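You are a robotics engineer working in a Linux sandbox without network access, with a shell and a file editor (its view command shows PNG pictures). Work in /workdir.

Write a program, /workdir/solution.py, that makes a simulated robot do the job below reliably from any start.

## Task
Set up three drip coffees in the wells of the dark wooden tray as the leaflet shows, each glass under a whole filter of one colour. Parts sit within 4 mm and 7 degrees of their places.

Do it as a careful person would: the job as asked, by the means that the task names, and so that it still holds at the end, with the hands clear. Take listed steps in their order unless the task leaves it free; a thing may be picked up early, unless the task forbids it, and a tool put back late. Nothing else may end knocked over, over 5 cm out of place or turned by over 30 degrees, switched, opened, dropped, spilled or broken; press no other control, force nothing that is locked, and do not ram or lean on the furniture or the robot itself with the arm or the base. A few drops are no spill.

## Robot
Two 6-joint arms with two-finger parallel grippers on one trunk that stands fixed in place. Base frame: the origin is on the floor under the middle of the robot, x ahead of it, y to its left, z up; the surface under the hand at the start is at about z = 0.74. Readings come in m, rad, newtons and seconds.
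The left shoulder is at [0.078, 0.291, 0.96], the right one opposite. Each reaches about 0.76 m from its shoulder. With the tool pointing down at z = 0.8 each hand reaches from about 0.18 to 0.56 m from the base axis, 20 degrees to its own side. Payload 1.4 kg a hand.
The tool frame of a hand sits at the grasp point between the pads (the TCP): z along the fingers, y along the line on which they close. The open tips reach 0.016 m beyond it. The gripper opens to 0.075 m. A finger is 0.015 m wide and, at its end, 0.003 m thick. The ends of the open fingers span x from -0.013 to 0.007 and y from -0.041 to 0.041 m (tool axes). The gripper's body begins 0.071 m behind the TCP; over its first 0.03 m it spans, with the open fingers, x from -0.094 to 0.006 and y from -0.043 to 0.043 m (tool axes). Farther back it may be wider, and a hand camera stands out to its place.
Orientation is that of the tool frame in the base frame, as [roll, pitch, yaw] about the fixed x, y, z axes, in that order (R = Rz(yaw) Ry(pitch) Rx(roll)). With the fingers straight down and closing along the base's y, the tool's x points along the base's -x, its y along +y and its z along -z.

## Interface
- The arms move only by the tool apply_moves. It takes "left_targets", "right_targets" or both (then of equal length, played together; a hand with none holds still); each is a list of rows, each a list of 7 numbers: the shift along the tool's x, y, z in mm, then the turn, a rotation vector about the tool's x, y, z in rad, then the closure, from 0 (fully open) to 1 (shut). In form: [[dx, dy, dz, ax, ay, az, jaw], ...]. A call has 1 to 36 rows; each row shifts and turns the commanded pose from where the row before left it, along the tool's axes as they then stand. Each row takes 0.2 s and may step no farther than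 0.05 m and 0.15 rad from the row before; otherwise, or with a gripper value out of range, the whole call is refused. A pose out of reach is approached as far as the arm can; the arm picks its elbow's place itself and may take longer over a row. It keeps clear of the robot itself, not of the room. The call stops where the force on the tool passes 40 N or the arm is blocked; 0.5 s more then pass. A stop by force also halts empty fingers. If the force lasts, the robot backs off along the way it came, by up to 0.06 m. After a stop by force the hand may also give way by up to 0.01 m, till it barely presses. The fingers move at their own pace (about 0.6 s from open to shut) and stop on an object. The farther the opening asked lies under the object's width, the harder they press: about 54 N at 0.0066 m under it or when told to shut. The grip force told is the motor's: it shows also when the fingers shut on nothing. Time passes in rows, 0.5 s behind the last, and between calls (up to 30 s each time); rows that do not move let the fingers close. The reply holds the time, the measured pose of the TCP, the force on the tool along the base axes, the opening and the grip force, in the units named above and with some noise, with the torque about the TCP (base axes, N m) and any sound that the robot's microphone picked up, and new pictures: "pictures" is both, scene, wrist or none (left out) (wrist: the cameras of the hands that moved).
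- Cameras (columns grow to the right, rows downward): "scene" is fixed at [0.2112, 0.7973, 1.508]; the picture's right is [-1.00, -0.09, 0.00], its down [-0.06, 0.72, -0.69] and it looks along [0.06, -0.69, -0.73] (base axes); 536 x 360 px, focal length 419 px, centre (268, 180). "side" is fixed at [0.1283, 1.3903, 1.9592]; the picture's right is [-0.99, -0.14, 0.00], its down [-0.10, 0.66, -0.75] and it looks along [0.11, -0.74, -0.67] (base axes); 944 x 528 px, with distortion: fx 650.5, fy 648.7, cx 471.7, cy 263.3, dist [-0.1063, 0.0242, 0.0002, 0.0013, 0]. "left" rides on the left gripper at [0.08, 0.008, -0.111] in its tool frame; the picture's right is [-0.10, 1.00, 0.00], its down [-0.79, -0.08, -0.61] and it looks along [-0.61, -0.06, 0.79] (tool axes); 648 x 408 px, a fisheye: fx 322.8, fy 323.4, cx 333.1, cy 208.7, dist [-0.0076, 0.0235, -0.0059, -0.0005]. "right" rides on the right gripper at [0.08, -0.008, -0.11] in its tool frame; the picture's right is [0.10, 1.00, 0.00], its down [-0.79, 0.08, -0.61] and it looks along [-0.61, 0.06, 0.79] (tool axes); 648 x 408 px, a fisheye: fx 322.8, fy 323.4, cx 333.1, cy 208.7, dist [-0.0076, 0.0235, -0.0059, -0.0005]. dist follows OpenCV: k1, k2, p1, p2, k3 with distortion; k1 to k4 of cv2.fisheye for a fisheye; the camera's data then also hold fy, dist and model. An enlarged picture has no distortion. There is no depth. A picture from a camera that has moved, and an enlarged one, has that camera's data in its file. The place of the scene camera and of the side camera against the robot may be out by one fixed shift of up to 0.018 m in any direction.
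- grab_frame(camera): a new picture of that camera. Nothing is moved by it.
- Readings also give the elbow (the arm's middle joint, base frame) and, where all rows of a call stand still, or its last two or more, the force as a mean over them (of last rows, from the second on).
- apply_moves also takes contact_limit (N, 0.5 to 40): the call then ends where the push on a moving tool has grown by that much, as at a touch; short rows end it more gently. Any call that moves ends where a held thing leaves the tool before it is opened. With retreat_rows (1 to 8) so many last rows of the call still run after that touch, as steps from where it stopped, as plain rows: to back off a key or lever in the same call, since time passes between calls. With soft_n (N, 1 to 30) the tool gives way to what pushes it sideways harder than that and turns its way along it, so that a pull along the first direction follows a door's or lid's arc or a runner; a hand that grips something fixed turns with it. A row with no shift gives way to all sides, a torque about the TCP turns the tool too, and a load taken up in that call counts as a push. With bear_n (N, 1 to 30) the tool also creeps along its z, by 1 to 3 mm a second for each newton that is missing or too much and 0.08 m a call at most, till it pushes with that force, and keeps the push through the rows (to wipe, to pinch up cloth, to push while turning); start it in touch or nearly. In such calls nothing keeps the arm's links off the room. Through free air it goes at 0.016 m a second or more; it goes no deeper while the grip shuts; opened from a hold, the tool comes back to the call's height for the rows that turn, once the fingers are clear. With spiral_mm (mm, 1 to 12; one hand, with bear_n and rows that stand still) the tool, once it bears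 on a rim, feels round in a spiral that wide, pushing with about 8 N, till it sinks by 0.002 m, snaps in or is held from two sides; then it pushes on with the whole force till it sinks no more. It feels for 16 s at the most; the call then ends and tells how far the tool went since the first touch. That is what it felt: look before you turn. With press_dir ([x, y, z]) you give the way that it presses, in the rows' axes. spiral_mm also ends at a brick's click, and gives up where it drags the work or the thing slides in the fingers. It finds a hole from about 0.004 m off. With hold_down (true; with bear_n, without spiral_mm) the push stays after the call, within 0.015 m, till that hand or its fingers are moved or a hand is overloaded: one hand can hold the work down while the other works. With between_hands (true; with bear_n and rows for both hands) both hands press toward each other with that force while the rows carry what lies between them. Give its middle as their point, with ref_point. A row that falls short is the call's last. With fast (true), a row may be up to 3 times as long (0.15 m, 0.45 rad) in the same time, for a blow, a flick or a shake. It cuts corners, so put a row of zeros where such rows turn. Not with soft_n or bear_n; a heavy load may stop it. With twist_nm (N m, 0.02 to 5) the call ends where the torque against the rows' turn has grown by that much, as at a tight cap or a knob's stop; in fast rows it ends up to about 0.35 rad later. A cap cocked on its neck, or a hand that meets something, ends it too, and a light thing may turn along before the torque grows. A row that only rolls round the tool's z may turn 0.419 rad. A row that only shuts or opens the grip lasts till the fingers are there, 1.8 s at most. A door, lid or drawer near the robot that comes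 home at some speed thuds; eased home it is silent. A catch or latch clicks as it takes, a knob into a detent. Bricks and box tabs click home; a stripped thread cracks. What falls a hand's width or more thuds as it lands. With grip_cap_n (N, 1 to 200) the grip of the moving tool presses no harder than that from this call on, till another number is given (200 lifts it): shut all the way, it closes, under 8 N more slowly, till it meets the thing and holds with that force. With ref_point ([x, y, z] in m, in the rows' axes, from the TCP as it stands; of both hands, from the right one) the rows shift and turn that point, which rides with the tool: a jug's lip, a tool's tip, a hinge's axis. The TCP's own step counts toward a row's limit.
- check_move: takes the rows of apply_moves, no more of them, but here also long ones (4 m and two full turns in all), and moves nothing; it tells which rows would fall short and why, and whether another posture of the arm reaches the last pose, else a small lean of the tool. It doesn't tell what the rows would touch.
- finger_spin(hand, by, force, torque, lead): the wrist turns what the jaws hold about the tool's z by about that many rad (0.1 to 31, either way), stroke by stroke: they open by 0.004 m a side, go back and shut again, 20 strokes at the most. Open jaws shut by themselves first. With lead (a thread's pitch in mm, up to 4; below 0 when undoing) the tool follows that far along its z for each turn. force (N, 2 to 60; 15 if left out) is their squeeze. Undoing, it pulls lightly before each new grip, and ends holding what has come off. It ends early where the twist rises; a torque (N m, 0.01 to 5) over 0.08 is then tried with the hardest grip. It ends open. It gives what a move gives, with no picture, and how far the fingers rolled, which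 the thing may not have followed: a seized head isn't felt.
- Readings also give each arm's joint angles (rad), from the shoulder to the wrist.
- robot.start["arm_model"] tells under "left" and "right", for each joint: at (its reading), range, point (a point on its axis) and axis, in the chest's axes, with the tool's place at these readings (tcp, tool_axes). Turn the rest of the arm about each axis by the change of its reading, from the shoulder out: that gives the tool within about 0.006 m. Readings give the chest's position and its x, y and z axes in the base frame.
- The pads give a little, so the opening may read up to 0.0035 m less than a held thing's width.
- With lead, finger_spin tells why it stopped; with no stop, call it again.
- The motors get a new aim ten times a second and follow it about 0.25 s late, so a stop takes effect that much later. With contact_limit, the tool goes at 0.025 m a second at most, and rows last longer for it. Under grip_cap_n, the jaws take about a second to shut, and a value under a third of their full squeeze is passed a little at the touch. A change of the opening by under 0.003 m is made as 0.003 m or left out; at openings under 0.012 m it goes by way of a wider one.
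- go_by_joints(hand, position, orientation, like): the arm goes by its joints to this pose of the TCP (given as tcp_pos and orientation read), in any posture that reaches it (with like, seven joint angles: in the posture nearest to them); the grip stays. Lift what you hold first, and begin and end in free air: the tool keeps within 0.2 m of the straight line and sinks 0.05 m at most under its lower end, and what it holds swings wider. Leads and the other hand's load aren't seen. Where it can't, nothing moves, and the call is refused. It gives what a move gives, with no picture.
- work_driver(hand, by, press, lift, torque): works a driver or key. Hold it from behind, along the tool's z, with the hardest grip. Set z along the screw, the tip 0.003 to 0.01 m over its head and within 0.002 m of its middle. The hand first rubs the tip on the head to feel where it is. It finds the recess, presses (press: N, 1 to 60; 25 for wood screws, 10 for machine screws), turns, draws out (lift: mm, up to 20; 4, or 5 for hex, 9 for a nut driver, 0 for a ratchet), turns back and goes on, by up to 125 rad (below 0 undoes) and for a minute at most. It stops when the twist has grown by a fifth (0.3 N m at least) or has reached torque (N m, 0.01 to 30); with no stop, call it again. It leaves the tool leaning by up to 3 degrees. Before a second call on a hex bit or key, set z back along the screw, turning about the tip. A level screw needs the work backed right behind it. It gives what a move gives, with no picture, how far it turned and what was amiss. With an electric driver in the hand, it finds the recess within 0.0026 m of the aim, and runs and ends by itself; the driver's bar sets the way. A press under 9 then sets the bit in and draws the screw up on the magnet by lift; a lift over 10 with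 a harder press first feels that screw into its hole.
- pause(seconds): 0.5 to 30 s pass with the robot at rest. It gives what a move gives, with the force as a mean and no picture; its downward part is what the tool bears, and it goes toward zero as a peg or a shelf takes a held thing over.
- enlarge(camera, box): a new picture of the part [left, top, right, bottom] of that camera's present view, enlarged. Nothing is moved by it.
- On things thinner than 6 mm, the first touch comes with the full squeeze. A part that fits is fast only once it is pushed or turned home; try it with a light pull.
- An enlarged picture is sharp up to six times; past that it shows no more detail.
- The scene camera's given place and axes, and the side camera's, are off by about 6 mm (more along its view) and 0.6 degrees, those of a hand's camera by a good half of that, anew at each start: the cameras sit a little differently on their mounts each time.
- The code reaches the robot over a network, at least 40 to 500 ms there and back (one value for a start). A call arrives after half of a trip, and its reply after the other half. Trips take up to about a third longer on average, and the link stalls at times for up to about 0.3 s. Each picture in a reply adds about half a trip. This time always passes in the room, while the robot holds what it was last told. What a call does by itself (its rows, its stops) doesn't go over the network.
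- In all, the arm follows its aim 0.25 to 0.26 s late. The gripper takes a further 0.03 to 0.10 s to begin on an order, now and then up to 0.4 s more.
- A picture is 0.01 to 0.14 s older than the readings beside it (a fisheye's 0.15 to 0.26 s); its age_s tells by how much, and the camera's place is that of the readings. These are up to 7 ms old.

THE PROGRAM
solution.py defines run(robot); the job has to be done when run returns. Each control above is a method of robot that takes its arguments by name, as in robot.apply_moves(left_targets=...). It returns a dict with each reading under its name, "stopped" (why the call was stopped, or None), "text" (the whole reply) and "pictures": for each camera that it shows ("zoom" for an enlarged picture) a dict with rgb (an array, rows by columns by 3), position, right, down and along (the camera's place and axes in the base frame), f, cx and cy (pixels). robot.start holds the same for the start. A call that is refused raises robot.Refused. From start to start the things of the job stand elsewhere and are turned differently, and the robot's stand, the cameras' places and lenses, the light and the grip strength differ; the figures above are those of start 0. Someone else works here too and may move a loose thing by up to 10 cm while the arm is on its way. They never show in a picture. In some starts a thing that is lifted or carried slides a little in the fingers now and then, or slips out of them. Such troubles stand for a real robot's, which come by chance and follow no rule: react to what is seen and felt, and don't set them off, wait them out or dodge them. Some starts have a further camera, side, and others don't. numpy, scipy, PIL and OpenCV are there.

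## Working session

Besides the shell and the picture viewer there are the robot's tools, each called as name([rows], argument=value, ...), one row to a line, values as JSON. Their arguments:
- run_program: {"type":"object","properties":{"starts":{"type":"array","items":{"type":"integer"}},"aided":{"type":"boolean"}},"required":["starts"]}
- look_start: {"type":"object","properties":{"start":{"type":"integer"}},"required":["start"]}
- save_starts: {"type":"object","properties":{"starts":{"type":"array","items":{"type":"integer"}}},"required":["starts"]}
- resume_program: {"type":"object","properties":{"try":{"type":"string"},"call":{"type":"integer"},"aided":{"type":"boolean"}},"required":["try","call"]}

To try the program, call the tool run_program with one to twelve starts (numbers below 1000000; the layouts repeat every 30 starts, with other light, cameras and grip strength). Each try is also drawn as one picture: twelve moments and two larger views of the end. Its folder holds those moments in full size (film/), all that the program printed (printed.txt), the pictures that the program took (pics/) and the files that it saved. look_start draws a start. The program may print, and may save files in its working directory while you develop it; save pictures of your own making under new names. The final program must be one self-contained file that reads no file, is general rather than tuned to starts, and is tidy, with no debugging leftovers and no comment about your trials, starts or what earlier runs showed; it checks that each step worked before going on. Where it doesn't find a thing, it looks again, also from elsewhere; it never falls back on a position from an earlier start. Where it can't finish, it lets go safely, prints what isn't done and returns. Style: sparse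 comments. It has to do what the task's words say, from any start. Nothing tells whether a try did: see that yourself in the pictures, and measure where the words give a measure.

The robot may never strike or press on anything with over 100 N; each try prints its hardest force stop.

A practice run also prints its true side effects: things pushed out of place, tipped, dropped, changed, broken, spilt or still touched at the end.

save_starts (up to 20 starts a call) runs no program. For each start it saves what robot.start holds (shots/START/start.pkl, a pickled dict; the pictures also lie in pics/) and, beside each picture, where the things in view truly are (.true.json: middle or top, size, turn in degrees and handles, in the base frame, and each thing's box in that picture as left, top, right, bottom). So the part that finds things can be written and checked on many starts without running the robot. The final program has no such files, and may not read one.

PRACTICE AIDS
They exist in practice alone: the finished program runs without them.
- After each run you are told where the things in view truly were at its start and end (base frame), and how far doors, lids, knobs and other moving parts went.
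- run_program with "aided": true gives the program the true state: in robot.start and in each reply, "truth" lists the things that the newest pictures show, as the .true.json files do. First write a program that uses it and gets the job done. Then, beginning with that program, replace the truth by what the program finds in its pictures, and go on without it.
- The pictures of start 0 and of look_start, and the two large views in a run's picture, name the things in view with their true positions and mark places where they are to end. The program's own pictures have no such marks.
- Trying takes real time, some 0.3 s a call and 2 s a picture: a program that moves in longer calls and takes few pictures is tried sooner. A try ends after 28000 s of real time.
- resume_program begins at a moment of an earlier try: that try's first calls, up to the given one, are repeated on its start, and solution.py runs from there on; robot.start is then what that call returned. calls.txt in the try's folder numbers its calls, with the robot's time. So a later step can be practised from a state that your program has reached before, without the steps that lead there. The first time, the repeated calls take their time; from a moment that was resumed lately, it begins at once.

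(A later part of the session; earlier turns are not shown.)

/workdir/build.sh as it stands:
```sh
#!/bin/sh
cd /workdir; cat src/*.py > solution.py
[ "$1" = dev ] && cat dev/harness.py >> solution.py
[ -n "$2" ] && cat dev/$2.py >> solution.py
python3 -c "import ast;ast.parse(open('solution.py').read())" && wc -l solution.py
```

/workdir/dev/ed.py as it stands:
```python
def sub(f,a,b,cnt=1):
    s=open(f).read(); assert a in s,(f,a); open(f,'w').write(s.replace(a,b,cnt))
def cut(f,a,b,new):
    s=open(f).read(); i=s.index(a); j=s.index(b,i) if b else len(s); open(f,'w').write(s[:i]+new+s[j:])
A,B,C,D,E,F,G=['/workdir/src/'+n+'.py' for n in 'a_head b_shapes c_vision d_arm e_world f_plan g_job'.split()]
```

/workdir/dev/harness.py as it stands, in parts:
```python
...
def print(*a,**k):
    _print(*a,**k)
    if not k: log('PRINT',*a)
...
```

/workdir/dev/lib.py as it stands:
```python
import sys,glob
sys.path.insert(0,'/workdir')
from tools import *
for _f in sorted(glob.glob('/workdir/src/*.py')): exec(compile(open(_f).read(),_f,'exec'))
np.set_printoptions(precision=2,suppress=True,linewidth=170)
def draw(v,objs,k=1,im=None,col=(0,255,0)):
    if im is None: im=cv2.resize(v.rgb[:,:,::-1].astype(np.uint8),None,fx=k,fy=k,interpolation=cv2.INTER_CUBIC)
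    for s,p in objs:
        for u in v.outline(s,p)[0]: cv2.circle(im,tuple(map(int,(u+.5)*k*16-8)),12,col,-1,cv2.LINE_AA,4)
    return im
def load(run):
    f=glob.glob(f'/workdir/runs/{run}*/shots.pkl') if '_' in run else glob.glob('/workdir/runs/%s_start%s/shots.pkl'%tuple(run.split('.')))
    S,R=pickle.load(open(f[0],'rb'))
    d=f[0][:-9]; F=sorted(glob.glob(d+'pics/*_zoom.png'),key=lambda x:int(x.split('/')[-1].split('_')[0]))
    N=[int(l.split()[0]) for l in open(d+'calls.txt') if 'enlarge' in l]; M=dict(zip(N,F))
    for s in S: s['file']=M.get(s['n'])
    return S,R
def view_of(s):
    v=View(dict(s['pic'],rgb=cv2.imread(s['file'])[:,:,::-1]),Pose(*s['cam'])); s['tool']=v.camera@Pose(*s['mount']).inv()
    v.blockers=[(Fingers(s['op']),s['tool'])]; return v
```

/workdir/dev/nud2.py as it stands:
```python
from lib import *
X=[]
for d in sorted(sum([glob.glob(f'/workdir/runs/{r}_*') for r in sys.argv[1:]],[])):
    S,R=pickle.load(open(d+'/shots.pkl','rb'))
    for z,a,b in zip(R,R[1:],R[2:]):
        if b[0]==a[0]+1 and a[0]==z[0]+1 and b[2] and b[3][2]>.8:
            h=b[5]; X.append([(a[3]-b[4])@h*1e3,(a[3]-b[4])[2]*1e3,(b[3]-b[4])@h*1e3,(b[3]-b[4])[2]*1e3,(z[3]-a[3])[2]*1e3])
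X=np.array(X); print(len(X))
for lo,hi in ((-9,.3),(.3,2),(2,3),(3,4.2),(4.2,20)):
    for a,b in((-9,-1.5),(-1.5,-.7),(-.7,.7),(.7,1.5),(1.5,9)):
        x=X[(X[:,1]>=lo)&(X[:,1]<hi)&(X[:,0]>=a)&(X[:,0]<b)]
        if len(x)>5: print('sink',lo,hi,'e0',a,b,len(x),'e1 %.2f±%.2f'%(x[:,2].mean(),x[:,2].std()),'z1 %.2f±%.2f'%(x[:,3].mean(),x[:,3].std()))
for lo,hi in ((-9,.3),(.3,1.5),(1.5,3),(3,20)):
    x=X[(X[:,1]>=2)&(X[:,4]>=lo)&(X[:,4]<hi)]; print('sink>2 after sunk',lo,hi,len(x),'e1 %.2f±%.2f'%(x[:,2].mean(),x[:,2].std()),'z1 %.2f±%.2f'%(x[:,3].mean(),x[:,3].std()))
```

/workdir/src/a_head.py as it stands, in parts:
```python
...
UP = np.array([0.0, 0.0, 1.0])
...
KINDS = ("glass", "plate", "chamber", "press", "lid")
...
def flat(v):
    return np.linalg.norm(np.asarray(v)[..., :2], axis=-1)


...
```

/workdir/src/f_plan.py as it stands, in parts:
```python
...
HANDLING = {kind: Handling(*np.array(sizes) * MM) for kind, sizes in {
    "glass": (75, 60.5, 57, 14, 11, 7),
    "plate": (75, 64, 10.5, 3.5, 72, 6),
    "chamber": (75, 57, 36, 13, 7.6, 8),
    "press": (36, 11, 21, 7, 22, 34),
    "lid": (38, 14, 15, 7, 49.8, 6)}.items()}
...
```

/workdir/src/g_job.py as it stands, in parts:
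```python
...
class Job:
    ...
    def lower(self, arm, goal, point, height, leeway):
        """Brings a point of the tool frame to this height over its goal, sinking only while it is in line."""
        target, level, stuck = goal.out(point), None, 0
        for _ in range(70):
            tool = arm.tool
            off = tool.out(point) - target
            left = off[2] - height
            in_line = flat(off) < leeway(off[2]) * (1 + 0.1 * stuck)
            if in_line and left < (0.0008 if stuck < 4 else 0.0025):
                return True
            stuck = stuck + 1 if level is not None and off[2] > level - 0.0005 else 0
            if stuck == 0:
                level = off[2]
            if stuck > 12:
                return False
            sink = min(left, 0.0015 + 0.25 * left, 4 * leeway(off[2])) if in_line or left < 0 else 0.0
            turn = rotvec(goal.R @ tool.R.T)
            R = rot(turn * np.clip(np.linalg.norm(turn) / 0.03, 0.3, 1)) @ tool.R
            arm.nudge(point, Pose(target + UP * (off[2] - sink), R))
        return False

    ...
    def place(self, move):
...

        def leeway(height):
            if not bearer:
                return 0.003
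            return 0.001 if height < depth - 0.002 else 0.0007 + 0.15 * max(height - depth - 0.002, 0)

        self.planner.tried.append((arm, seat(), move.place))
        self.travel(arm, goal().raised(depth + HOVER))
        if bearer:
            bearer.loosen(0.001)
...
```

```bash
cd /workdir/dev; python3 - <<'E'
from ed import *
sub(G,"""        def leeway(height):
            if not bearer:
                return 0.003
            return 0.001 if height < depth - 0.002 else 0.0007 + 0.15 * max(height - depth - 0.002, 0)
""","""        def leeway(height):
            \"\"\"Tight at the bearer's rim; below it the joints steer best if they keep on sinking.\"\"\"
            if not bearer:
                return 0.003
            if height < depth - 0.002:
                return np.interp(height, [0.001, 0.004], [0.0015, 0.003])
            return 0.001 + 0.15 * max(height - depth - 0.002, 0)
""")
sub(G,"sink = min(left, 0.0015 + 0.25 * left, 4 * leeway(off[2]))","sink = min(left, 0.002 + 0.25 * left, 0.0045)")
E
cd ..; ./build.sh dev
```

```text
1871 solution.py
```

run_program(starts=[242,243,244,245,246,247,248,249], aided=true)

```text
start 242: the program ran to its end; ended at 1115 s after 829 calls; force stops 0; side effects: none; picture: runs/034_start242/film.png
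truly, at the start (base frame, m): coffee tray middle [0.43, -0.05, 0.749], turned -90.0 degrees; coffee glass middle [0.544, 0.249, 0.779], turned -2.0 degrees; red filter plate middle [0.445, 0.382, 0.772], turned -105.0 degrees; red filter chamber middle [0.517, -0.298, 0.768], turned 87.0 degrees; red filter press middle [0.573, -0.09, 0.756], turned 165.0 degrees; red filter lid middle [0.62, -0.389, 0.754], turned 33.0 degrees; coffee glass middle [0.32, 0.208, 0.779], turned 60.0 degrees; gold filter plate middle [0.561, 0.351, 0.772], turned -105.0 degrees; gold filter chamber middle [0.278, -0.043, 0.768], turned -27.0 degrees; gold filter press middle [0.547, -0.197, 0.756], turned -41.0 degrees; gold filter lid middle [0.316, -0.181, 0.754], turned -14.0 degrees; coffee glass middle [0.534, 0.066, 0.779], turned 96.0 degrees; blue filter plate middle [0.329, 0.413, 0.772], turned -105.0 degrees; blue filter chamber middle [0.375, -0.313, 0.768], turned 54.0 degrees; blue filter press middle [0.307, 0.092, 0.756], turned -136.0 degrees; blue filter lid middle [0.443, -0.454, 0.754], turned -112.0 degrees
truly, at the end (base frame, m): coffee tray middle [0.43, -0.05, 0.749], turned -90.0 degrees; coffee glass middle [0.429, -0.05, 0.79], turned -40.0 degrees; red filter plate middle [0.431, 0.065, 0.831], turned -150.0 degrees; red filter chamber middle [0.431, 0.066, 0.859], turned 131.0 degrees; red filter press middle [0.432, 0.067, 0.869], turned 153.0 degrees; red filter lid middle [0.432, 0.066, 0.895], turned 86.0 degrees; coffee glass middle [0.43, 0.065, 0.79], turned 47.0 degrees; gold filter plate middle [0.43, -0.05, 0.831], turned -155.0 degrees; gold filter chamber middle [0.43, -0.05, 0.859], turned -42.0 degrees; gold filter press middle [0.43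, -0.05, 0.869], turned -77.0 degrees; gold filter lid middle [0.432, -0.049, 0.895], turned -50.0 degrees; coffee glass middle [0.429, -0.165, 0.79], turned 71.0 degrees; blue filter plate middle [0.43, -0.165, 0.831], turned 158.0 degrees; blue filter chamber middle [0.43, -0.165, 0.859], turned 76.0 degrees; blue filter press middle [0.431, -0.164, 0.869], turned -174.0 degrees; blue filter lid middle [0.43, -0.164, 0.895], turned -70.0 degrees
The three coffees are set up.
VERDICT ok worst 2.8
calls 828 sim 1114.4 real 677

start 243: the program ran to its end; ended at 1167 s after 949 calls; force stops 0; side effects: none; picture: runs/034_start243/film.png
truly, at the start (base frame, m): coffee tray middle [0.523, -0.03, 0.749], turned -86.0 degrees; coffee glass middle [0.376, 0.156, 0.779], turned -75.0 degrees; red filter plate middle [0.514, 0.357, 0.772], turned -89.0 degrees; red filter chamber middle [0.545, -0.303, 0.768], turned 176.0 degrees; red filter press middle [0.682, -0.02, 0.756], turned -71.0 degrees; red filter lid middle [0.408, -0.433, 0.754], turned 102.0 degrees; coffee glass middle [0.639, 0.245, 0.779], turned 153.0 degrees; gold filter plate middle [0.634, 0.36, 0.772], turned -89.0 degrees; gold filter chamber middle [0.36, -0.292, 0.768], turned 88.0 degrees; gold filter press middle [0.376, -0.08, 0.756], turned -172.0 degrees; gold filter lid middle [0.793, -0.374, 0.754], turned -131.0 degrees; coffee glass middle [0.381, 0.057, 0.779], turned 68.0 degrees; blue filter plate middle [0.394, 0.355, 0.772], turned -89.0 degrees; blue filter chamber middle [0.505, -0.449, 0.768], turned -80.0 degrees; blue filter press middle [0.684, -0.143, 0.756], turned -118.0 degrees; blue filter lid middle [0.45, -0.295, 0.754], turned -77.0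 degrees
truly, at the end (base frame, m): coffee tray middle [0.523, -0.03, 0.749], turned -86.0 degrees; coffee glass middle [0.515, 0.083, 0.79], turned -76.0 degrees; red filter plate middle [0.516, 0.084, 0.831], turned -122.0 degrees; red filter chamber middle [0.516, 0.084, 0.859], turned -148.0 degrees; red filter press middle [0.516, 0.085, 0.869], turned -25.0 degrees; red filter lid middle [0.516, 0.085, 0.895], turned 163.0 degrees; coffee glass middle [0.523, -0.031, 0.79], turned 123.0 degrees; gold filter plate middle [0.524, -0.03, 0.831], turned -130.0 degrees; gold filter chamber middle [0.525, -0.029, 0.859], turned 117.0 degrees; gold filter press middle [0.526, -0.029, 0.869], turned -177.0 degrees; gold filter lid middle [0.525, -0.03, 0.895], turned -61.0 degrees; coffee glass middle [0.53, -0.146, 0.79], turned 39.0 degrees; blue filter plate middle [0.53, -0.146, 0.831], turned -142.0 degrees; blue filter chamber middle [0.532, -0.145, 0.859], turned -43.0 degrees; blue filter press middle [0.532, -0.145, 0.869], turned -103.0 degrees; blue filter lid middle [0.531, -0.145, 0.895], turned -59.0 degrees
The three coffees are set up.
VERDICT ok worst 3.2
calls 948 sim 1166.7 real 721

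start 244: the program ran to its end; ended at 1142 s after 915 calls; force stops 0; side effects: none; picture: runs/034_start244/film.png
truly, at the start (base frame, m): coffee tray middle [0.525, -0.032, 0.749], turned -89.0 degrees; coffee glass middle [0.36, 0.237, 0.779], turned -52.0 degrees; red filter plate middle [0.515, 0.344, 0.772], turned -97.0 degrees; red filter chamber middle [0.656, -0.082, 0.768], turned -141.0 degrees; red filter press middle [0.371, -0.091, 0.756], turned -141.0 degrees; red filter lid middle [0.495, -0.446, 0.754], turned 109.0 degrees; coffee glass middle [0.524, 0.232, 0.779], turned -83.0 degrees; gold filter plate middle [0.634, 0.328, 0.772], turned -97.0 degrees; gold filter chamber middle [0.386, -0.405, 0.768], turned -143.0 degrees; gold filter press middle [0.418, -0.252, 0.756], turned -81.0 degrees; gold filter lid middle [0.695, -0.376, 0.754], turned -47.0 degrees; coffee glass middle [0.642, 0.121, 0.779], turned 14.0 degrees; blue filter plate middle [0.396, 0.359, 0.772], turned -97.0 degrees; blue filter chamber middle [0.443, -0.577, 0.768], turned -171.0 degrees; blue filter press middle [0.41, 0.104, 0.756], turned -72.0 degrees; blue filter lid middle [0.512, -0.278, 0.754], turned 138.0 degrees
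truly, at the end (base frame, m): coffee tray middle [0.525, -0.032, 0.749], turned -89.0 degrees; coffee glass middle [0.524, -0.032, 0.79], turned -76.0 degrees; red filter plate middle [0.523, 0.083, 0.831], turned -128.0 degrees; red filter chamber middle [0.523, 0.083, 0.859], turned -150.0 degrees; red filter press middle [0.523, 0.084, 0.869], turned -114.0 degrees; red filter lid middle [0.523, 0.085, 0.895], turned 167.0 degrees; coffee glass middle [0.522, 0.082, 0.79], turned -100.0 degrees; gold filter plate middle [0.524, -0.032, 0.831], turned -136.0 degrees; gold filter chamber middle [0.524, -0.031, 0.859], turned -96.0 degrees; gold filter press middle [0.524, -0.031, 0.869], turned -58.0 degrees; gold filter lid middle [0.524, -0.032, 0.895], turned -10.0 degrees; coffee glass middle [0.527, -0.147, 0.79], turned -35.0 degrees; blue filter plate middle [0.528, -0.147, 0.831], turned 180.0 degrees; blue filter chamber middle [0.528, -0.146, 0.859], turned -117.0 degrees; blue filter press middle [0.528, -0.146, 0.869], turned -102.0 degrees; blue filter lid middle [0.528, -0.146, 0.895], turned 153.0 degrees
The three coffees are set up.
VERDICT ok worst 2.0
calls 914 sim 1142.0 real 705

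start 245: the program ran to its end; ended at 1228 s after 968 calls; force stops 0; side effects: none; picture: runs/034_start245/film.png
truly, at the start (base frame, m): coffee tray middle [0.541, 0.14, 0.749], turned -89.0 degrees; coffee glass middle [0.412, 0.218, 0.779], turned -132.0 degrees; red filter plate middle [0.533, 0.519, 0.772], turned -93.0 degrees; red filter chamber middle [0.677, 0.094, 0.768], turned -71.0 degrees; red filter press middle [0.427, 0.118, 0.756], turned -59.0 degrees; red filter lid middle [0.465, -0.235, 0.754], turned 65.0 degrees; coffee glass middle [0.535, 0.399, 0.779], turned 143.0 degrees; gold filter plate middle [0.653, 0.513, 0.772], turned -93.0 degrees; gold filter chamber middle [0.393, 0.003, 0.768], turned 5.0 degrees; gold filter press middle [0.436, -0.136, 0.756], turned 66.0 degrees; gold filter lid middle [0.572, -0.283, 0.754], turned 125.0 degrees; coffee glass middle [0.677, 0.412, 0.779], turned 154.0 degrees; blue filter plate middle [0.413, 0.524, 0.772], turned -93.0 degrees; blue filter chamber middle [0.541, -0.12, 0.768], turned -82.0 degrees; blue filter press middle [0.407, 0.396, 0.756], turned -19.0 degrees; blue filter lid middle [0.631, -0.186, 0.754], turned -1.0 degrees
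truly, at the end (base frame, m): coffee tray middle [0.541, 0.14, 0.749], turned -89.0 degrees; coffee glass middle [0.539, 0.256, 0.79], turned -124.0 degrees; red filter plate middle [0.54, 0.255, 0.831], turned -121.0 degrees; red filter chamber middle [0.539, 0.255, 0.859], turned 22.0 degrees; red filter press middle [0.538, 0.256, 0.869], turned -15.0 degrees; red filter lid middle [0.539, 0.255, 0.895], turned 127.0 degrees; coffee glass middle [0.542, 0.139, 0.79], turned 112.0 degrees; gold filter plate middle [0.543, 0.139, 0.831], turned -134.0 degrees; gold filter chamber middle [0.542, 0.14, 0.859], turned 29.0 degrees; gold filter press middle [0.542, 0.141, 0.869], turned 97.0 degrees; gold filter lid middle [0.544, 0.14, 0.895], turned -174.0 degrees; coffee glass middle [0.542, 0.025, 0.79], turned 112.0 degrees; blue filter plate middle [0.542, 0.025, 0.831], turned -155.0 degrees; blue filter chamber middle [0.543, 0.025, 0.859], turned -68.0 degrees; blue filter press middle [0.543, 0.025, 0.869], turned -64.0 degrees; blue filter lid middle [0.542, 0.024, 0.895], turned 22.0 degrees
The three coffees are set up.
VERDICT ok worst 3.0
calls 967 sim 1227.3 real 739

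start 246: the program ran to its end; ended at 989 s after 876 calls; force stops 0; side effects: none; picture: runs/034_start246/film.png
truly, at the start (base frame, m): coffee tray middle [0.484, -0.055, 0.749], turned -91.0 degrees; coffee glass middle [0.599, 0.245, 0.779], turned 167.0 degrees; red filter plate middle [0.529, 0.345, 0.772], turned -81.0 degrees; red filter chamber middle [0.61, -0.085, 0.768], turned -179.0 degrees; red filter press middle [0.298, 0.019, 0.756], turned -55.0 degrees; red filter lid middle [0.615, -0.434, 0.754], turned -150.0 degrees; coffee glass middle [0.379, -0.008, 0.779], turned -3.0 degrees; gold filter plate middle [0.647, 0.363, 0.772], turned -81.0 degrees; gold filter chamber middle [0.351, -0.292, 0.768], turned -27.0 degrees; gold filter press middle [0.342, -0.1, 0.756], turned -44.0 degrees; gold filter lid middle [0.611, -0.322, 0.754], turned -118.0 degrees; coffee glass middle [0.612, 0.091, 0.779], turned 106.0 degrees; blue filter plate middle [0.41, 0.326, 0.772], turned -81.0 degrees; blue filter chamber middle [0.375, -0.395, 0.768], turned -139.0 degrees; blue filter press middle [0.361, 0.107, 0.756], turned -51.0 degrees; blue filter lid middle [0.475, -0.315, 0.754], turned -20.0 degrees
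truly, at the end (base frame, m): coffee tray middle [0.484, -0.055, 0.749], turned -91.0 degrees; coffee glass middle [0.486, 0.06, 0.79], turned 143.0 degrees; red filter plate middle [0.486, 0.061, 0.831], turned -116.0 degrees; red filter chamber middle [0.486, 0.061, 0.859], turned 153.0 degrees; red filter press middle [0.486, 0.061, 0.869], turned -23.0 degrees; red filter lid middle [0.487, 0.061, 0.895], turned -96.0 degrees; coffee glass middle [0.481, -0.171, 0.79], turned -29.0 degrees; gold filter plate middle [0.485, -0.055, 0.831], turned -131.0 degrees; gold filter chamber middle [0.485, -0.054, 0.859], turned 2.0 degrees; gold filter press middle [0.486, -0.054, 0.869], turned -50.0 degrees; gold filter lid middle [0.485, -0.053, 0.895], turned -85.0 degrees; coffee glass middle [0.484, -0.055, 0.79], turned 84.0 degrees; blue filter plate middle [0.482, -0.171, 0.831], turned -138.0 degrees; blue filter chamber middle [0.481, -0.171, 0.859], turned -104.0 degrees; blue filter press middle [0.481, -0.171, 0.869], turned -88.0 degrees; blue filter lid middle [0.482, -0.17, 0.895], turned -1.0 degrees
The three coffees are set up.
VERDICT ok worst 2.2
calls 875 sim 988.9 real 648

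start 247: the program ran to its end; ended at 1078 s after 788 calls; force stops 0; side effects: none; picture: runs/034_start247/film.png
truly, at the start (base frame, m): coffee tray middle [0.426, -0.017, 0.749], turned -90.0 degrees; coffee glass middle [0.556, 0.093, 0.779], turned 148.0 degrees; red filter plate middle [0.405, 0.385, 0.772], turned -92.0 degrees; red filter chamber middle [0.409, -0.272, 0.768], turned -167.0 degrees; red filter press middle [0.559, -0.009, 0.756], turned -55.0 degrees; red filter lid middle [0.294, -0.29, 0.754], turned 55.0 degrees; coffee glass middle [0.304, 0.138, 0.779], turned 119.0 degrees; gold filter plate middle [0.525, 0.381, 0.772], turned -92.0 degrees; gold filter chamber middle [0.401, -0.422, 0.768], turned 170.0 degrees; gold filter press middle [0.296, -0.138, 0.756], turned -95.0 degrees; gold filter lid middle [0.551, -0.304, 0.754], turned -35.0 degrees; coffee glass middle [0.672, 0.289, 0.779], turned -10.0 degrees; blue filter plate middle [0.286, 0.389, 0.772], turned -92.0 degrees; blue filter chamber middle [0.435, -0.521, 0.768], turned -140.0 degrees; blue filter press middle [0.406, 0.215, 0.756], turned -67.0 degrees; blue filter lid middle [0.534, -0.129, 0.754], turned -91.0 degrees
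truly, at the end (base frame, m): coffee tray middle [0.426, -0.017, 0.749], turned -90.0 degrees; coffee glass middle [0.427, 0.097, 0.79], turned 130.0 degrees; red filter plate middle [0.427, 0.098, 0.831], turned -135.0 degrees; red filter chamber middle [0.427, 0.098, 0.859], turned -124.0 degrees; red filter press middle [0.427, 0.099, 0.869], turned -18.0 degrees; red filter lid middle [0.427, 0.097, 0.895], turned 42.0 degrees; coffee glass middle [0.425, -0.018, 0.79], turned 95.0 degrees; gold filter plate middle [0.425, -0.017, 0.831], turned -143.0 degrees; gold filter chamber middle [0.426, -0.017, 0.859], turned -133.0 degrees; gold filter press middle [0.426, -0.016, 0.869], turned -104.0 degrees; gold filter lid middle [0.426, -0.017, 0.895], turned 3.0 degrees; coffee glass middle [0.424, -0.133, 0.79], turned -60.0 degrees; blue filter plate middle [0.425, -0.133, 0.831], turned 161.0 degrees; blue filter chamber middle [0.425, -0.135, 0.859], turned -107.0 degrees; blue filter press middle [0.425, -0.134, 0.869], turned -104.0 degrees; blue filter lid middle [0.425, -0.135, 0.895], turned -144.0 degrees
The three coffees are set up.
VERDICT ok worst 3.2
calls 787 sim 1077.5 real 665

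start 248: the program ran to its end; ended at 1189 s after 802 calls; force stops 0; side effects: none; picture: runs/034_start248/film.png
truly, at the start (base frame, m): coffee tray middle [0.389, 0.073, 0.749], turned -84.0 degrees; coffee glass middle [0.514, 0.327, 0.779], turned 110.0 degrees; red filter plate middle [0.401, 0.439, 0.772], turned -88.0 degrees; red filter chamber middle [0.63, -0.421, 0.768], turned 2.0 degrees; red filter press middle [0.538, 0.163, 0.756], turned -165.0 degrees; red filter lid middle [0.338, -0.374, 0.754], turned 24.0 degrees; coffee glass middle [0.489, 0.572, 0.779], turned -109.0 degrees; gold filter plate middle [0.521, 0.444, 0.772], turned -88.0 degrees; gold filter chamber middle [0.37, -0.21, 0.768], turned -26.0 degrees; gold filter press middle [0.573, -0.198, 0.756], turned -64.0 degrees; gold filter lid middle [0.526, -0.417, 0.754], turned -117.0 degrees; coffee glass middle [0.41, 0.334, 0.779], turned 153.0 degrees; blue filter plate middle [0.281, 0.434, 0.772], turned -88.0 degrees; blue filter chamber middle [0.579, 0.004, 0.768], turned -171.0 degrees; blue filter press middle [0.247, 0.201, 0.756], turned 133.0 degrees; blue filter lid middle [0.579, -0.307, 0.754], turned -123.0 degrees
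truly, at the end (base frame, m): coffee tray middle [0.389, 0.073, 0.749], turned -84.0 degrees; coffee glass middle [0.389, 0.073, 0.79], turned 72.0 degrees; red filter plate middle [0.377, 0.188, 0.831], turned -130.0 degrees; red filter chamber middle [0.376, 0.188, 0.859], turned 70.0 degrees; red filter press middle [0.376, 0.188, 0.869], turned -112.0 degrees; red filter lid middle [0.376, 0.189, 0.895], turned 119.0 degrees; coffee glass middle [0.402, -0.041, 0.79], turned -152.0 degrees; gold filter plate middle [0.389, 0.074, 0.831], turned -139.0 degrees; gold filter chamber middle [0.389, 0.074, 0.859], turned 7.0 degrees; gold filter press middle [0.389, 0.074, 0.869], turned -15.0 degrees; gold filter lid middle [0.39, 0.074, 0.895], turned -66.0 degrees; coffee glass middle [0.376, 0.187, 0.79], turned 127.0 degrees; blue filter plate middle [0.402, -0.041, 0.831], turned 174.0 degrees; blue filter chamber middle [0.403, -0.041, 0.859], turned -176.0 degrees; blue filter press middle [0.402, -0.041, 0.869], turned 172.0 degrees; blue filter lid middle [0.403, -0.04, 0.895], turned -84.0 degrees
The three coffees are set up.
VERDICT ok worst 2.4
calls 801 sim 1188.0 real 678

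start 249: the program ran to its end; ended at 1185 s after 914 calls; force stops 0; side effects: none; picture: runs/034_start249/film.png
truly, at the start (base frame, m): coffee tray middle [0.513, 0.028, 0.749], turned 69.0 degrees; coffee glass middle [0.313, 0.278, 0.779], turned 175.0 degrees; red filter plate middle [0.561, 0.43, 0.772], turned -81.0 degrees; red filter chamber middle [0.411, -0.346, 0.768], turned 120.0 degrees; red filter press middle [0.331, -0.051, 0.756], turned 137.0 degrees; red filter lid middle [0.549, -0.222, 0.754], turned 31.0 degrees; coffee glass middle [0.413, 0.306, 0.779], turned 80.0 degrees; gold filter plate middle [0.68, 0.449, 0.772], turned -81.0 degrees; gold filter chamber middle [0.435, -0.217, 0.768], turned -164.0 degrees; gold filter press middle [0.341, -0.213, 0.756], turned 163.0 degrees; gold filter lid middle [0.48, -0.453, 0.754], turned 30.0 degrees; coffee glass middle [0.576, 0.323, 0.779], turned -25.0 degrees; blue filter plate middle [0.443, 0.411, 0.772], turned -81.0 degrees; blue filter chamber middle [0.692, -0.271, 0.768], turned -46.0 degrees; blue filter press middle [0.332, 0.107, 0.756], turned -76.0 degrees; blue filter lid middle [0.593, -0.491, 0.754], turned -145.0 degrees
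truly, at the end (base frame, m): coffee tray middle [0.513, 0.028, 0.749], turned 69.0 degrees; coffee glass middle [0.47, -0.08, 0.79], turned -177.0 degrees; red filter plate middle [0.554, 0.135, 0.831], turned -114.0 degrees; red filter chamber middle [0.554, 0.135, 0.859], turned -130.0 degrees; red filter press middle [0.555, 0.135, 0.869], turned 172.0 degrees; red filter lid middle [0.554, 0.136, 0.895], turned 93.0 degrees; coffee glass middle [0.555, 0.134, 0.79], turned 60.0 degrees; gold filter plate middle [0.513, 0.028, 0.831], turned -122.0 degrees; gold filter chamber middle [0.513, 0.029, 0.859], turned -139.0 degrees; gold filter press middle [0.513, 0.029, 0.869], turned -166.0 degrees; gold filter lid middle [0.512, 0.03, 0.895], turned 87.0 degrees; coffee glass middle [0.514, 0.028, 0.79], turned -58.0 degrees; blue filter plate middle [0.471, -0.079, 0.831], turned -141.0 degrees; blue filter chamber middle [0.472, -0.078, 0.859], turned -20.0 degrees; blue filter press middle [0.471, -0.079, 0.869], turned -105.0 degrees; blue filter lid middle [0.472, -0.079, 0.895], turned -119.0 degrees
The three coffees are set up.
VERDICT ok worst 2.2
calls 913 sim 1185.2 real 719
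```

```bash
cd /workdir/dev; python3 bias5.py 034 2>/dev/null | awk 'NR==1||/^[a-z]/||NR%6==5||NR%6==0'; python3 bias2.py 034 | cut -c1-140; python3 nud2.py 034; cat > endoff.py <<'E'
from lib import *
import collections
D=collections.defaultdict(list); N=collections.defaultdict(list)
Z=dict(glass=.751,plate=.823,chamber=.8306,press=.8526,lid=.8804)
for d in sorted(sum([glob.glob(f'/workdir/runs/{r}_*') for r in sys.argv[1:]],[])):
    S,R=pickle.load(open(d+'/shots.pkl','rb')); last={}
    for s in S:
        for t in s['truth']:
            if 'tray' in t['name']: tray=t
    a=np.radians(tray['yaw']); W=[np.array(tray['centre'][:2])+k*.115*np.array([np.cos(a),np.sin(a)]) for k in(-1,0,1)]
    for s in S:
        for t in s['truth']:
            k=t['name'].split()[-1]
            for i,w in enumerate(W):
                if k in KINDS and flat(np.array(t['centre'][:2])-w)<.008: last[k,i]=(np.array(t['centre'][:2])-w)*1e3
    for (k,i),v in last.items(): D[k].append(v)
    for n,name,k,p,g,h,F in R:
        if k and -.004<p[2]-Z[k]<HANDLING[k].depth: N[k].append([(p-g)@h*1e3,(p-g)@np.cross(UP,h)*1e3])
for k in KINDS:
    a=np.array(D[k]); b=np.array(N[k]); print(k,len(a),a.mean(0),a.std(0),np.percentile(flat(a),[50,90,100]),'| nudges',len(b),b.std(0),np.percentile(flat(b),[50,90,99]))
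E
python3 endoff.py 033; python3 endoff.py 034
```

```text
bearer moved, true part-bearer, est mid-bearer, est foot-bearer, dz, est lean fwd, est bearer moved
plate 24
   [ 0.    0.03 -0.29 -0.3  52.37  0.11 -0.02] [0.   0.78 0.68 0.69 0.95 0.18 0.12]
   [ 0.03 -0.05 -0.23 -0.24 41.17  0.02 -0.01] [0.25 0.6  0.64 0.65 0.37 0.2  0.15]
chamber 24
   [ 0.   -0.19 -0.   -0.12 41.21  0.24 -0.05] [0.   0.77 0.7  0.74 1.12 0.2  0.14]
   [ 0.12  0.12 -0.1  -0.11 28.21  0.02  0.16] [0.47 0.73 0.83 0.85 0.41 0.19 0.52]
press 24
   [ 0.    0.42  0.13  0.01 49.54  0.43 -0.06] [0.   1.17 0.83 0.92 1.41 0.6  0.19]
   [ 0.77 -0.09 -0.03  0.07 10.88 -0.34  0.3 ] [0.78 0.71 0.79 0.83 0.33 0.45 0.4 ]
lid 23
   [ 0.   -0.37 -0.52 -0.55 46.57  0.11 -0.09] [0.   0.91 0.65 0.68 1.47 0.23 0.18]
   [ 0.24  0.27  0.21  0.23 36.09 -0.06 -0.04] [0.69 0.92 0.56 0.58 0.28 0.27 0.24]
glass 24 
   true part-well [-0.22 -0.39]±[0.75 0.83]  true bearer-well [0. 0.]±[0. 0.]  est bearer-well [0. 0.]±[0. 0.] 
   est held-bearer [-0.08 -0.23]±[0.78 0.47]  true part-bearer [-0.22 -0.39]±[0.75 0.83]  slope est/true bearer 
plate 24 
   true part-well [-0.14 -0.84]±[0.74 0.93]  true bearer-well [-0.02 -0.68]±[0.6  0.86]  est bearer-well [ 0.18 -0.51]±[0.64 0.51] 
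   est held-bearer [-0.24 -0.12]±[0.65 0.59]  true part-bearer [-0.12 -0.16]±[0.65 0.71]  slope est/true bearer [np.float64(0.64), np.float6
chamber 24 
   true part-well [-0.57  0.05]±[1.11 0.88]  true bearer-well [-0.64  0.1 ]±[0.79 0.88]  est bearer-well [-0.39 -0.08]±[0.8  0.83] 
   est held-bearer [-0.11  0.  ]±[0.85 0.58]  true part-bearer [ 0.07 -0.05]±[0.83 0.68]  slope est/true bearer [np.float64(0.67), np.float6
press 24 
   true part-well [ 0.47 -0.08]±[1.   0.82]  true bearer-well [ 0.31 -0.23]±[0.75 0.99]  est bearer-well [-0.02 -0.09]±[0.7 0.7] 
   est held-bearer [0.07 0.08]±[0.83 0.36]  true part-bearer [0.16 0.16]±[0.77 0.56]  slope est/true bearer [np.float64(0.76), np.float64(0.
lid 24 
   true part-well [ 0.68 -0.03]±[1.21 0.99]  true bearer-well [ 0.37 -0.  ]±[0.88 0.82]  est bearer-well [0.08 0.17]±[0.69 0.87] 
   est held-bearer [ 0.3  -0.17]±[0.68 0.71]  true part-bearer [ 0.31 -0.03]±[0.88 0.76]  slope est/true bearer [np.float64(0.76), np.float6
871
sink -9 0.3 e0 -9 -1.5 32 e1 -0.38±1.42 z1 0.52±1.71
sink -9 0.3 e0 -1.5 -0.7 20 e1 -0.37±1.28 z1 -0.44±1.87
sink -9 0.3 e0 -0.7 0.7 11 e1 -0.46±0.49 z1 -0.65±0.47
sink -9 0.3 e0 0.7 1.5 27 e1 0.25±1.04 z1 -1.27±1.31
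sink -9 0.3 e0 1.5 9 49 e1 0.25±1.58 z1 -2.53±2.24
sink 0.3 2 e0 -1.5 -0.7 11 e1 -0.21±1.45 z1 -0.01±1.82
sink 0.3 2 e0 -0.7 0.7 82 e1 0.16±0.67 z1 0.32±0.93
sink 0.3 2 e0 0.7 1.5 25 e1 0.77±0.82 z1 0.63±1.11
sink 2 3 e0 -1.5 -0.7 25 e1 -0.17±0.67 z1 1.12±1.18
sink 2 3 e0 -0.7 0.7 111 e1 0.11±0.79 z1 0.71±1.61
sink 2 3 e0 0.7 1.5 30 e1 0.35±0.94 z1 0.23±1.59
sink 2 3 e0 1.5 9 6 e1 0.89±1.00 z1 0.32±1.23
sink 3 4.2 e0 -1.5 -0.7 18 e1 0.16±0.86 z1 1.61±1.61
sink 3 4.2 e0 -0.7 0.7 151 e1 0.04±0.84 z1 0.89±1.67
sink 3 4.2 e0 0.7 1.5 44 e1 -0.09±1.18 z1 -0.41±1.86
sink 3 4.2 e0 1.5 9 13 e1 0.47±0.92 z1 -0.56±2.09
sink 4.2 20 e0 -1.5 -0.7 22 e1 0.28±0.54 z1 1.96±1.45
sink 4.2 20 e0 -0.7 0.7 145 e1 0.17±0.72 z1 1.29±1.66
sink 4.2 20 e0 0.7 1.5 35 e1 -0.22±0.64 z1 -0.08±1.64
sink>2 after sunk -9 0.3 78 e1 0.65±1.13 z1 1.19±2.34
sink>2 after sunk 0.3 1.5 103 e1 0.03±1.04 z1 0.38±2.01
sink>2 after sunk 1.5 3 178 e1 -0.03±0.86 z1 0.39±1.84
sink>2 after sunk 3 20 251 e1 0.02±0.63 z1 1.16±1.42
glass 24 [-0.12 -0.29] [0.78 0.63] [1.   1.59 2.  ] | nudges 241 [1.26 0.51] [1.14 1.99 2.92]
plate 24 [ 0.21 -0.25] [0.76 0.79] [1.09 1.43 1.62] | nudges 167 [0.98 0.6 ] [0.87 1.81 2.73]
chamber 24 [0.58 0.17] [0.99 0.88] [1.35 2.   2.83] | nudges 192 [1.  0.6] [0.93 1.79 2.56]
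press 24 [0.46 0.29] [1.13 1.06] [1.42 2.59 3.16] | nudges 499 [0.99 0.53] [0.84 1.73 2.82]
lid 24 [0.33 0.62] [0.97 0.97] [1.02 2.5  3.16] | nudges 157 [0.84 0.6 ] [0.78 1.65 2.32]
glass 24 [-0.33 -0.46] [0.87 0.65] [1.03 1.7  2.24] | nudges 132 [1.36 0.56] [1.11 2.41 3.08]
plate 24 [ 0.17 -0.08] [0.84 0.57] [1.   1.36 2.24] | nudges 82 [0.87 0.74] [0.88 2.12 2.53]
chamber 24 [0.29 0.21] [0.84 0.92] [1.02 1.84 3.16] | nudges 124 [0.92 0.62] [0.8  1.76 2.4 ]
press 24 [0.38 0.54] [1.06 0.82] [1.11 2.24 3.16] | nudges 287 [0.64 0.64] [0.79 1.34 1.88]
lid 24 [0.5  0.46] [1.12 1.1 ] [1.42 2.36 3.16] | nudges 114 [0.89 0.64] [0.85 1.74 2.4 ]
```

```bash
cd /workdir; grep -n -v -E "look|fit|grip|lower" runs/033_start234/log.txt | cut -c1-170 | sed -n 1,45p; grep -c -E "KEPT|INSPECT|HUNT|lower False" runs/03[34]_*/log.txt
```

```text
1:   7    13 calibrate left True [  79.3    7.0 -112.6]
2:  31    52 calibrate right True [  79.6   -6.1 -110.5]
91:  51    82 left dq [ 0.8  0.5 -1.3  5.0 -1.6 -2.0] tool [ 0.6 -0.6 -3.0] [ 0.7  0.4 -0.3] base [ 8.4  0.4 -7.6]
92:  51    82 right dq [ 0.4  0.5 -1.2  3.5 -0.7 -1.2] tool [ 0.7 -1.0 -1.7] [-0.3  0.4 -0.3] base [ 5.5 -1.1 -4.2]
93:  51    82 unsure
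94:  51    82 PICK clear glass left tilt 0.3 cost 0.0 slot 0 spot None
107:  77   154  picked True open 60.8
128: 120   207  placed clear glass truth (array([531.0, 165.0, 751.0]), 0) 
129: 120   207 PICK clear glass left tilt 0.4 cost 0.2 slot 1 spot None
146: 140   235  picked True open 61.3
166: 173   277  placed clear glass truth (array([530.0,  49.0, 751.0]), 0) 
167: 173   277 PICK clear glass left tilt 0.6 cost 1.5 slot 2 spot None
186: 193   306  picked True open 60.6
204: 221   345  KEPT HOLD
230: 262   395  placed clear glass truth (array([530.0, -65.0, 751.0]), 0) 
231: 262   395 PICK red plate left tilt 0.3 cost 0.0 slot 0 spot None
242: 283   427  picked True open 63.2
277: 308   460  placed red plate truth (array([531.0, 164.0, 823.0]), 0) true rel [ 0.0 -1.0 72.0] est rel [-0.6 -0.5 72.1]
278: 308   460 PICK gold plate left tilt 0.5 cost 0.6 slot 1 spot None
287: 327   488  picked True open 64.2
324: 369   542  placed gold plate truth (array([531.0,  49.0, 823.0]), 0) true rel [ 1.0  0.0 72.0] est rel [ 0.1 -0.1 72.2]
325: 369   542 PICK blue press right tilt 0.9 cost 4.1 slot None spot [ 0.4 -0.1  0.7]
341: 393   591  picked True open 10.9
361: 413   620  placed blue press truth (array([393.0, -68.0, 740.0]), 0) 
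362: 413   620 PICK blue plate left tilt 0.6 cost 1.6 slot 2 spot None
371: 432   653  picked True open 63.4
372: 433   656 STOPPED stopped in row 7 (left hand): the held thing left the tool; the commanded pose is now the measured one
373: 433   656 PRINT Trouble: the left arm stopped: stopped in row 7 (left hand): the held thing left the tool; the commanded pose is now the measured one
374: 433   656 RECOVER
375: 439   668 PRINT Trouble: the blue plate has left the fingers
376: 439   668 RECOVER
392: 454   706 HUNT blue plate
513: 495   796  hunted 41 ('blue plate', np.True_, array([392.8, 454.4, 764.1]))
514: 495   796 PICK blue plate left tilt 0.6 cost 2.7 slot 2 spot None
527: 513   822  picked True open 64.6
562: 538   856  placed blue plate truth (array([530.0, -65.0, 823.0]), 0) true rel [ 0.0  0.0 72.0] est rel [-0.6  0.7 72.0]
563: 538   856 PICK blue chamber right tilt 0.4 cost 0.4 slot 2 spot None
575: 562   898  picked True open 57.4
610: 602   951  placed blue chamber truth (array([529.0, -64.0, 831.0]), 0) true rel [-1.0  1.0  8.0] est rel [-1.0  0.5  7.8]
611: 602   951 PICK gold chamber left tilt 0.6 cost 1.6 slot 1 spot None
626: 625   994  picked True open 57.8
656: 654  1033  placed gold chamber truth (array([530.0,  50.0, 831.0]), 0) true rel [0.0 1.0 8.0] est rel [0.6 0.8 7.6]
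657: 654  1033 PICK red chamber right tilt 0.6 cost 0.8 slot None spot [0.4 0.2 0.7]
667: 676  1077  picked True open 57.3
678: 703  1116 SHORT right hand out of reach, approached as far as the arm can: row 1 (row 1: the arm can't take that pose from this posture; short by 0.0 m and 0.07 rad)
runs/033_start234/log.txt:2
runs/033_start235/log.txt:0
runs/033_start236/log.txt:0
runs/033_start237/log.txt:1
runs/033_start238/log.txt:1
runs/033_start239/log.txt:1
runs/033_start240/log.txt:0
runs/033_start241/log.txt:0
runs/034_start242/log.txt:1
runs/034_start243/log.txt:1
runs/034_start244/log.txt:0
runs/034_start245/log.txt:1
runs/034_start246/log.txt:1
runs/034_start247/log.txt:0
runs/034_start248/log.txt:0
runs/034_start249/log.txt:0
```

```bash
cd /workdir; grep -E "KEPT|INSPECT|HUNT|lower False|SHORT|STOPPED|PRINT Tr" runs/03[34]_*/log.txt | cut -c6-170; sed -n 186,206p runs/033_start234/log.txt | cut -c1-150; sed -n 372,393p runs/033_start234/log.txt | cut -c1-150
```

```text
033_start234/log.txt: 221   345  KEPT HOLD
033_start234/log.txt: 433   656 STOPPED stopped in row 7 (left hand): the held thing left the tool; the commanded pose is now the measured one
033_start234/log.txt: 433   656 PRINT Trouble: the left arm stopped: stopped in row 7 (left hand): the held thing left the tool; the commanded pose is now the measur
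033_start234/log.txt: 439   668 PRINT Trouble: the blue plate has left the fingers
033_start234/log.txt: 454   706 HUNT blue plate
033_start234/log.txt: 703  1116 SHORT right hand out of reach, approached as far as the arm can: row 1 (row 1: the arm can't take that pose from this posture; short 
033_start237/log.txt: 640   752  INSPECT blue press True 5 
033_start238/log.txt:  51    68 HUNT clear glass clear glass
033_start238/log.txt: 165   220 SHORT left hand out of reach, approached as far as the arm can: row 1 (row 1: the arm can't take that pose from this posture; short b
033_start239/log.txt:  51    67 HUNT wooden tray blue press
034_start242/log.txt:  51    75 HUNT gold plate
034_start243/log.txt: 845  1029 HUNT gold lid
034_start245/log.txt:  51    72 HUNT clear glass
034_start246/log.txt: 837   940  KEPT HOLD
 193   306  picked True open 60.6
 196   314      grip q0.62 [39.0  0.2 62.3] lean 2.7 axis [-32.2  -0.2]
 196   314      fit wtr q0.79 s0.16 d[-0.6 -2.1 -0.4] lean0.5
 196   314      fit gli q0.84 s0.75 d[ 0.0 -0.3  0.9] lean0.2
 196   314   look 47 l f804 wtr gli
 199   317      grip q0.63 [39.0  0.2 62.3] lean 2.5 axis [-32.3  -0.2]
 199   317      fit gli q0.86 s0.67 d[-1.2 -1.9  0.7] lean0.3
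 199   317   look 48 l f802 gli
 202   322   lower True 3 off [ 1.3 -0.6 13.5] turn [-0.2 -0.3  0.1] spare 43 F [ 6.3 -5.1 -2.3]
 204   323      grip q0.63 [39.0  0.2 62.3] lean 0.2 axis [-32.3  -0.2]
 204   323      fit wtr q0.83 s0.18 d[-0.0 -0.5 -0.1] lean0.1
 204   323      fit gli q0.84 s0.78 d[-0.1 -0.1 -0.2] lean0.1
 204   323   look 49 l f776 wtr gli
 218   341   lower True 14 off [ 0.6 -0.6  2.4] turn [-0.2 -0.2  0.1] spare 43 F [ 4.2 -2.0 -0.3]
 220   343      grip q0.62 [39.0  0.2 62.3] lean 0.2 axis [-32.3  -0.2]
 220   343      fit wtr q0.86 s0.18 d[ 0.1  0.4 -1.5] lean0.1
 220   343      fit gli q0.86 s0.71 d[ 0.6  0.0 -1.2] lean0.2
 220   343   look 50 l f757 wtr gli
 221   345  KEPT HOLD
 224   348      grip q0.63 [38.1  0.1 62.9] lean 1.9 axis [-31.6  -0.1]
 224   348      fit wtr q0.83 s0.16 d[ 0.6 -0.1  1.0] lean0.3
 433   656 STOPPED stopped in row 7 (left hand): the held thing left the tool; the commanded pose is now the measured one
 433   656 PRINT Trouble: the left arm stopped: stopped in row 7 (left hand): the held thing left the tool; the commanded pose is now the measured one
 433   656 RECOVER
 439   668 PRINT Trouble: the blue plate has left the fingers
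 439   668 RECOVER
 447   689      fit wtr q0.82 s0.22 d[-0.6  1.3  2.6] lean0.4
 447   689      fit rch q0.91 s0.28 d[ 0.0  0.3 -0.7] lean0.4
 447   689   look 82 r f1466 wtr rch
 447   689      fit cgl q0.78 s0.91 d[-0.0 -0.1  0.5] lean0.2
 447   689      fit cgl q0.77 s0.91 d[-0.0 -0.1  0.5] lean0.2
 451   702      fit wtr q0.79 s0.13 d[-0.7 -1.6  0.7] lean0.3
 451   702   look 83 l f1454 wtr
 451   702      fit gpl q0.79 s0.99 d[-0.3  0.1  1.0] lean0.2
 451   702      fit gpl q0.79 s0.99 d[-0.3  0.1  1.0] lean0.2
 454   706      fit cgl q0.81 s0.26 d[ 0.8  0.9 -1.2] lean0.5
 454   706      fit wtr q0.79 s0.21 d[0.0 0.1 0.0] lean0.2
 454   706      fit rpr q0.93 s0.26 d[-0.3 -0.2  0.2] lean0.4
 454   706   look 84 l f1410 cgl wtr rpr
 454   706      fit rpl q0.93 s1.00 d[-0.3  0.2  0.7] lean0.3
 454   706      fit rpl q0.94 s1.00 d[-0.3  0.2  0.7] lean0.3
 454   706 HUNT blue plate
 458   719      fit gch q0.77 s1.00 d[ 1.1  0.4 -0.6] lean0.1
```

```bash
cd /workdir; for d in runs/0[12][0-9]_* runs/03*_*; do [ -f $d/log.txt ] || continue; if grep -q "left the tool" $d/log.txt; then echo "$(basename $d) $(awk '/PICK/{p=$4" "$5} /picked/{n=$1} /STOPPED.*left the tool/{printf "[%s +%d] ",p,$1-n}' $d/log.txt) $(grep -h -E 'VERDICT|Not in|three coffees' $d/printed.txt | tr '\n' ' ' | cut -c1-110)"; fi; done; ls runs | sed 's/_.*//' | uniq -c | tr '\n' ' '
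```

```text
013_start48 [red chamber +1]  
013_start51 [clear glass +1]  
020_start105 [red chamber +1]  The three coffees are set up. VERDICT ['gold press d4 t0 z0.853'] worst 4.1 
020_start110 [blue plate +1]  The three coffees are set up. VERDICT ['gold press d4 t0 z0.853'] worst 4.1 
020_start112 [clear glass +1]  Not in place: clear glass, blue plate, blue chamber, blue press, blue lid VERDICT ['blue glass d115 t0 z0.751'
025_start24 [gold chamber +1]  The three coffees are set up. VERDICT ok worst 2.2 
025_start28 [clear glass +1]  Not in place: clear glass, gold plate, gold chamber, gold press, gold lid VERDICT ['gold glass d115 t0 z0.751'
032_start229 [blue chamber +1]  The three coffees are set up. VERDICT ok worst 2.8 
032_start230 [red chamber +1]  The three coffees are set up. VERDICT ok worst 2.2 
033_start234 [blue plate +1]  The three coffees are set up. VERDICT ok worst 2.2 
      1 003       1 004       1 005       1 006       1 007       4 008       2 009       2 010       1 011       1 012      12 013       1 014       1 015       1 016       3 017       2 018      12 019      12 020       1 021       1 022       1 023       1 024      12 025       3 026       2 027       2 028       2 029       6 030      12 031      12 032       8 033       8 034 
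```

```bash
cd /workdir; for d in runs/02[1-9]_* runs/030_*; do case $d in runs/025*) continue;; esac; echo "$(basename $d) calls=$(wc -l < $d/calls.txt) $(grep -c TOPPLED $d/log.txt) $(grep -h -E 'VERDICT|Not in|three coffees|Trouble' $d/printed.txt | tr '\n' ' ' | cut -c1-190)"; done; cat dev/x_topple.py
```

```text
021_start103 calls=9  
022_start103 calls=1304  
023_start103 calls=8  
024_start19 calls=173  
026_start112 calls=537 2 Trouble: dropped on purpose Trouble: dropped on purpose Trouble: dropped on purpose Not in place: red plate, blue plate, red chamber, blue chamber, red press, gold press, blue press, red lid
026_start28 calls=595 6 Trouble: dropped on purpose Trouble: dropped on purpose Trouble: dropped on purpose Trouble: dropped on purpose Not in place: clear glass, red plate, blue plate, red chamber, blue chamber, r
026_start5 calls=86 0 VERDICT ['red glass d132 t0 z0.740', 'red plate d264 t0 z0.764', 'red chamber d212 t0 z0.740', 'red press d177 t0 z0.740'] worst 515.6 
027_start109 calls=1034 0 The three coffees are set up. VERDICT ok worst 2.8 
027_start3 calls=1279 0 Not in place: gold lid VERDICT ['gold lid d438 t0 z0.740'] worst 437.8 
028_start3 calls=119 0 Not in place: clear glass, clear glass, clear glass, red plate, gold plate, blue plate, red chamber, gold chamber, blue chamber, red press, gold press, blue press, red lid, gold lid, blue li
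028_start33 calls=129 0 Not in place: clear glass, clear glass, clear glass, red plate, gold plate, blue plate, red chamber, gold chamber, blue chamber, red press, gold press, blue press, red lid, gold lid, blue li
029_start3 calls=76 0 Not in place: clear glass, clear glass, clear glass, red plate, gold plate, blue plate, red chamber, gold chamber, blue chamber, red press, gold press, blue press, red lid, gold lid, blue li
029_start33 calls=75 0 Not in place: clear glass, clear glass, clear glass, red plate, gold plate, blue plate, red chamber, gold chamber, blue chamber, red press, gold press, blue press, red lid, gold lid, blue li
030_start10 calls=551 1 Trouble: dropped on purpose Trouble: dropped on purpose Trouble: dropped on purpose Trouble: dropped on purpose Not in place: red plate, blue plate, red chamber, blue chamber, red press, gol
030_start17 calls=655 15 Trouble: dropped on purpose Trouble: dropped on purpose Trouble: dropped on purpose Trouble: dropped on purpose Not in place: red plate, blue plate, red chamber, gold chamber, blue chamber, 
030_start21 calls=673 8 Trouble: dropped on purpose Trouble: dropped on purpose Trouble: dropped on purpose Trouble: dropped on purpose Not in place: red plate, blue plate, red chamber, gold chamber, blue chamber, 
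030_start22 calls=266 6 Trouble: dropped on purpose Trouble: dropped on purpose Trouble: dropped on purpose Not in place: clear glass, clear glass, red plate, gold plate, blue plate, red chamber, gold chamber, blue
030_start44 calls=886 32 Trouble: dropped on purpose Trouble: dropped on purpose Trouble: dropped on purpose Trouble: dropped on purpose Not in place: red plate, blue plate, red chamber, gold chamber, blue chamber, 
030_start53 calls=705 3 Trouble: dropped on purpose Trouble: dropped on purpose Trouble: dropped on purpose Trouble: the fingers do not get down to the clear glass Not in place: clear glass, red plate, gold plate, 

# ---- practice only: knock parts over on purpose, to try the righting
_place=Job.place; DONE=set(); RNG=np.random.default_rng(int(time.time()))
def place(J,m):
    part,arm=m.part,m.arm
    if part in DONE or part.kind!="glass" or part.toppled: return _place(J,m)
    DONE.add(part); posts=J.planner.posts()
    spots=J.planner.spots(.055,posts,[arm.tool.p],12) or J.planner.spots(.04,posts,[arm.tool.p],12)
    if not spots: return _place(J,m)
    for k in range(600):
        spot=spots[RNG.integers(len(spots))][0]; h=arm.chain.swing(spot)+RNG.uniform(-1.7,1.7); d=RNG.choice([-1,1])*RNG.uniform(.95,1.1)*(1.35 if part.kind=='chamber' else 1)
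        R=tool_rot(h,m.tilt+d); tool=Pose(spot-R@arm.grip.out(part.shape.middle)+UP*(.055 if part.kind=='glass' else .075),R)
        if np.isfinite(hand_costs(arm,tool.p[None],R[None],.075,posts,posts,.03,.03,1.0)[0]): break
    else: return _place(J,m)
    log('DROP',part,spot,'%.1f %.1f'%(h,d))
    J.travel(arm,tool.raised(.04)); arm.straight(tool); arm.open_to(.075); J.rise(arm,.06); arm.open_to(0.)
    raise Trouble('dropped on purpose')
Job.place=place
_tasks=Job.tasks
def tasks(J):
    T=_tasks(J)
    if T and T[0][0].kind=='plate': T=[t for t in T if t[1]==1]
    if T and T[0][0].kind=='press': T=[]
    return T or ([(p,1) for p in J.world.parts if p.kind=='chamber' and p.colour=='gold' and p.slot is None and p.tries<9] if len(J.planner.stacks[1])==2 else [])
Job.tasks=tasksgrep: runs/021_start103/log.txt: No such file or directory
grep: runs/022_start103/log.txt: No such file or directory
grep: runs/023_start103/log.txt: No such file or directory
grep: runs/024_start19/log.txt: No such file or directory
```

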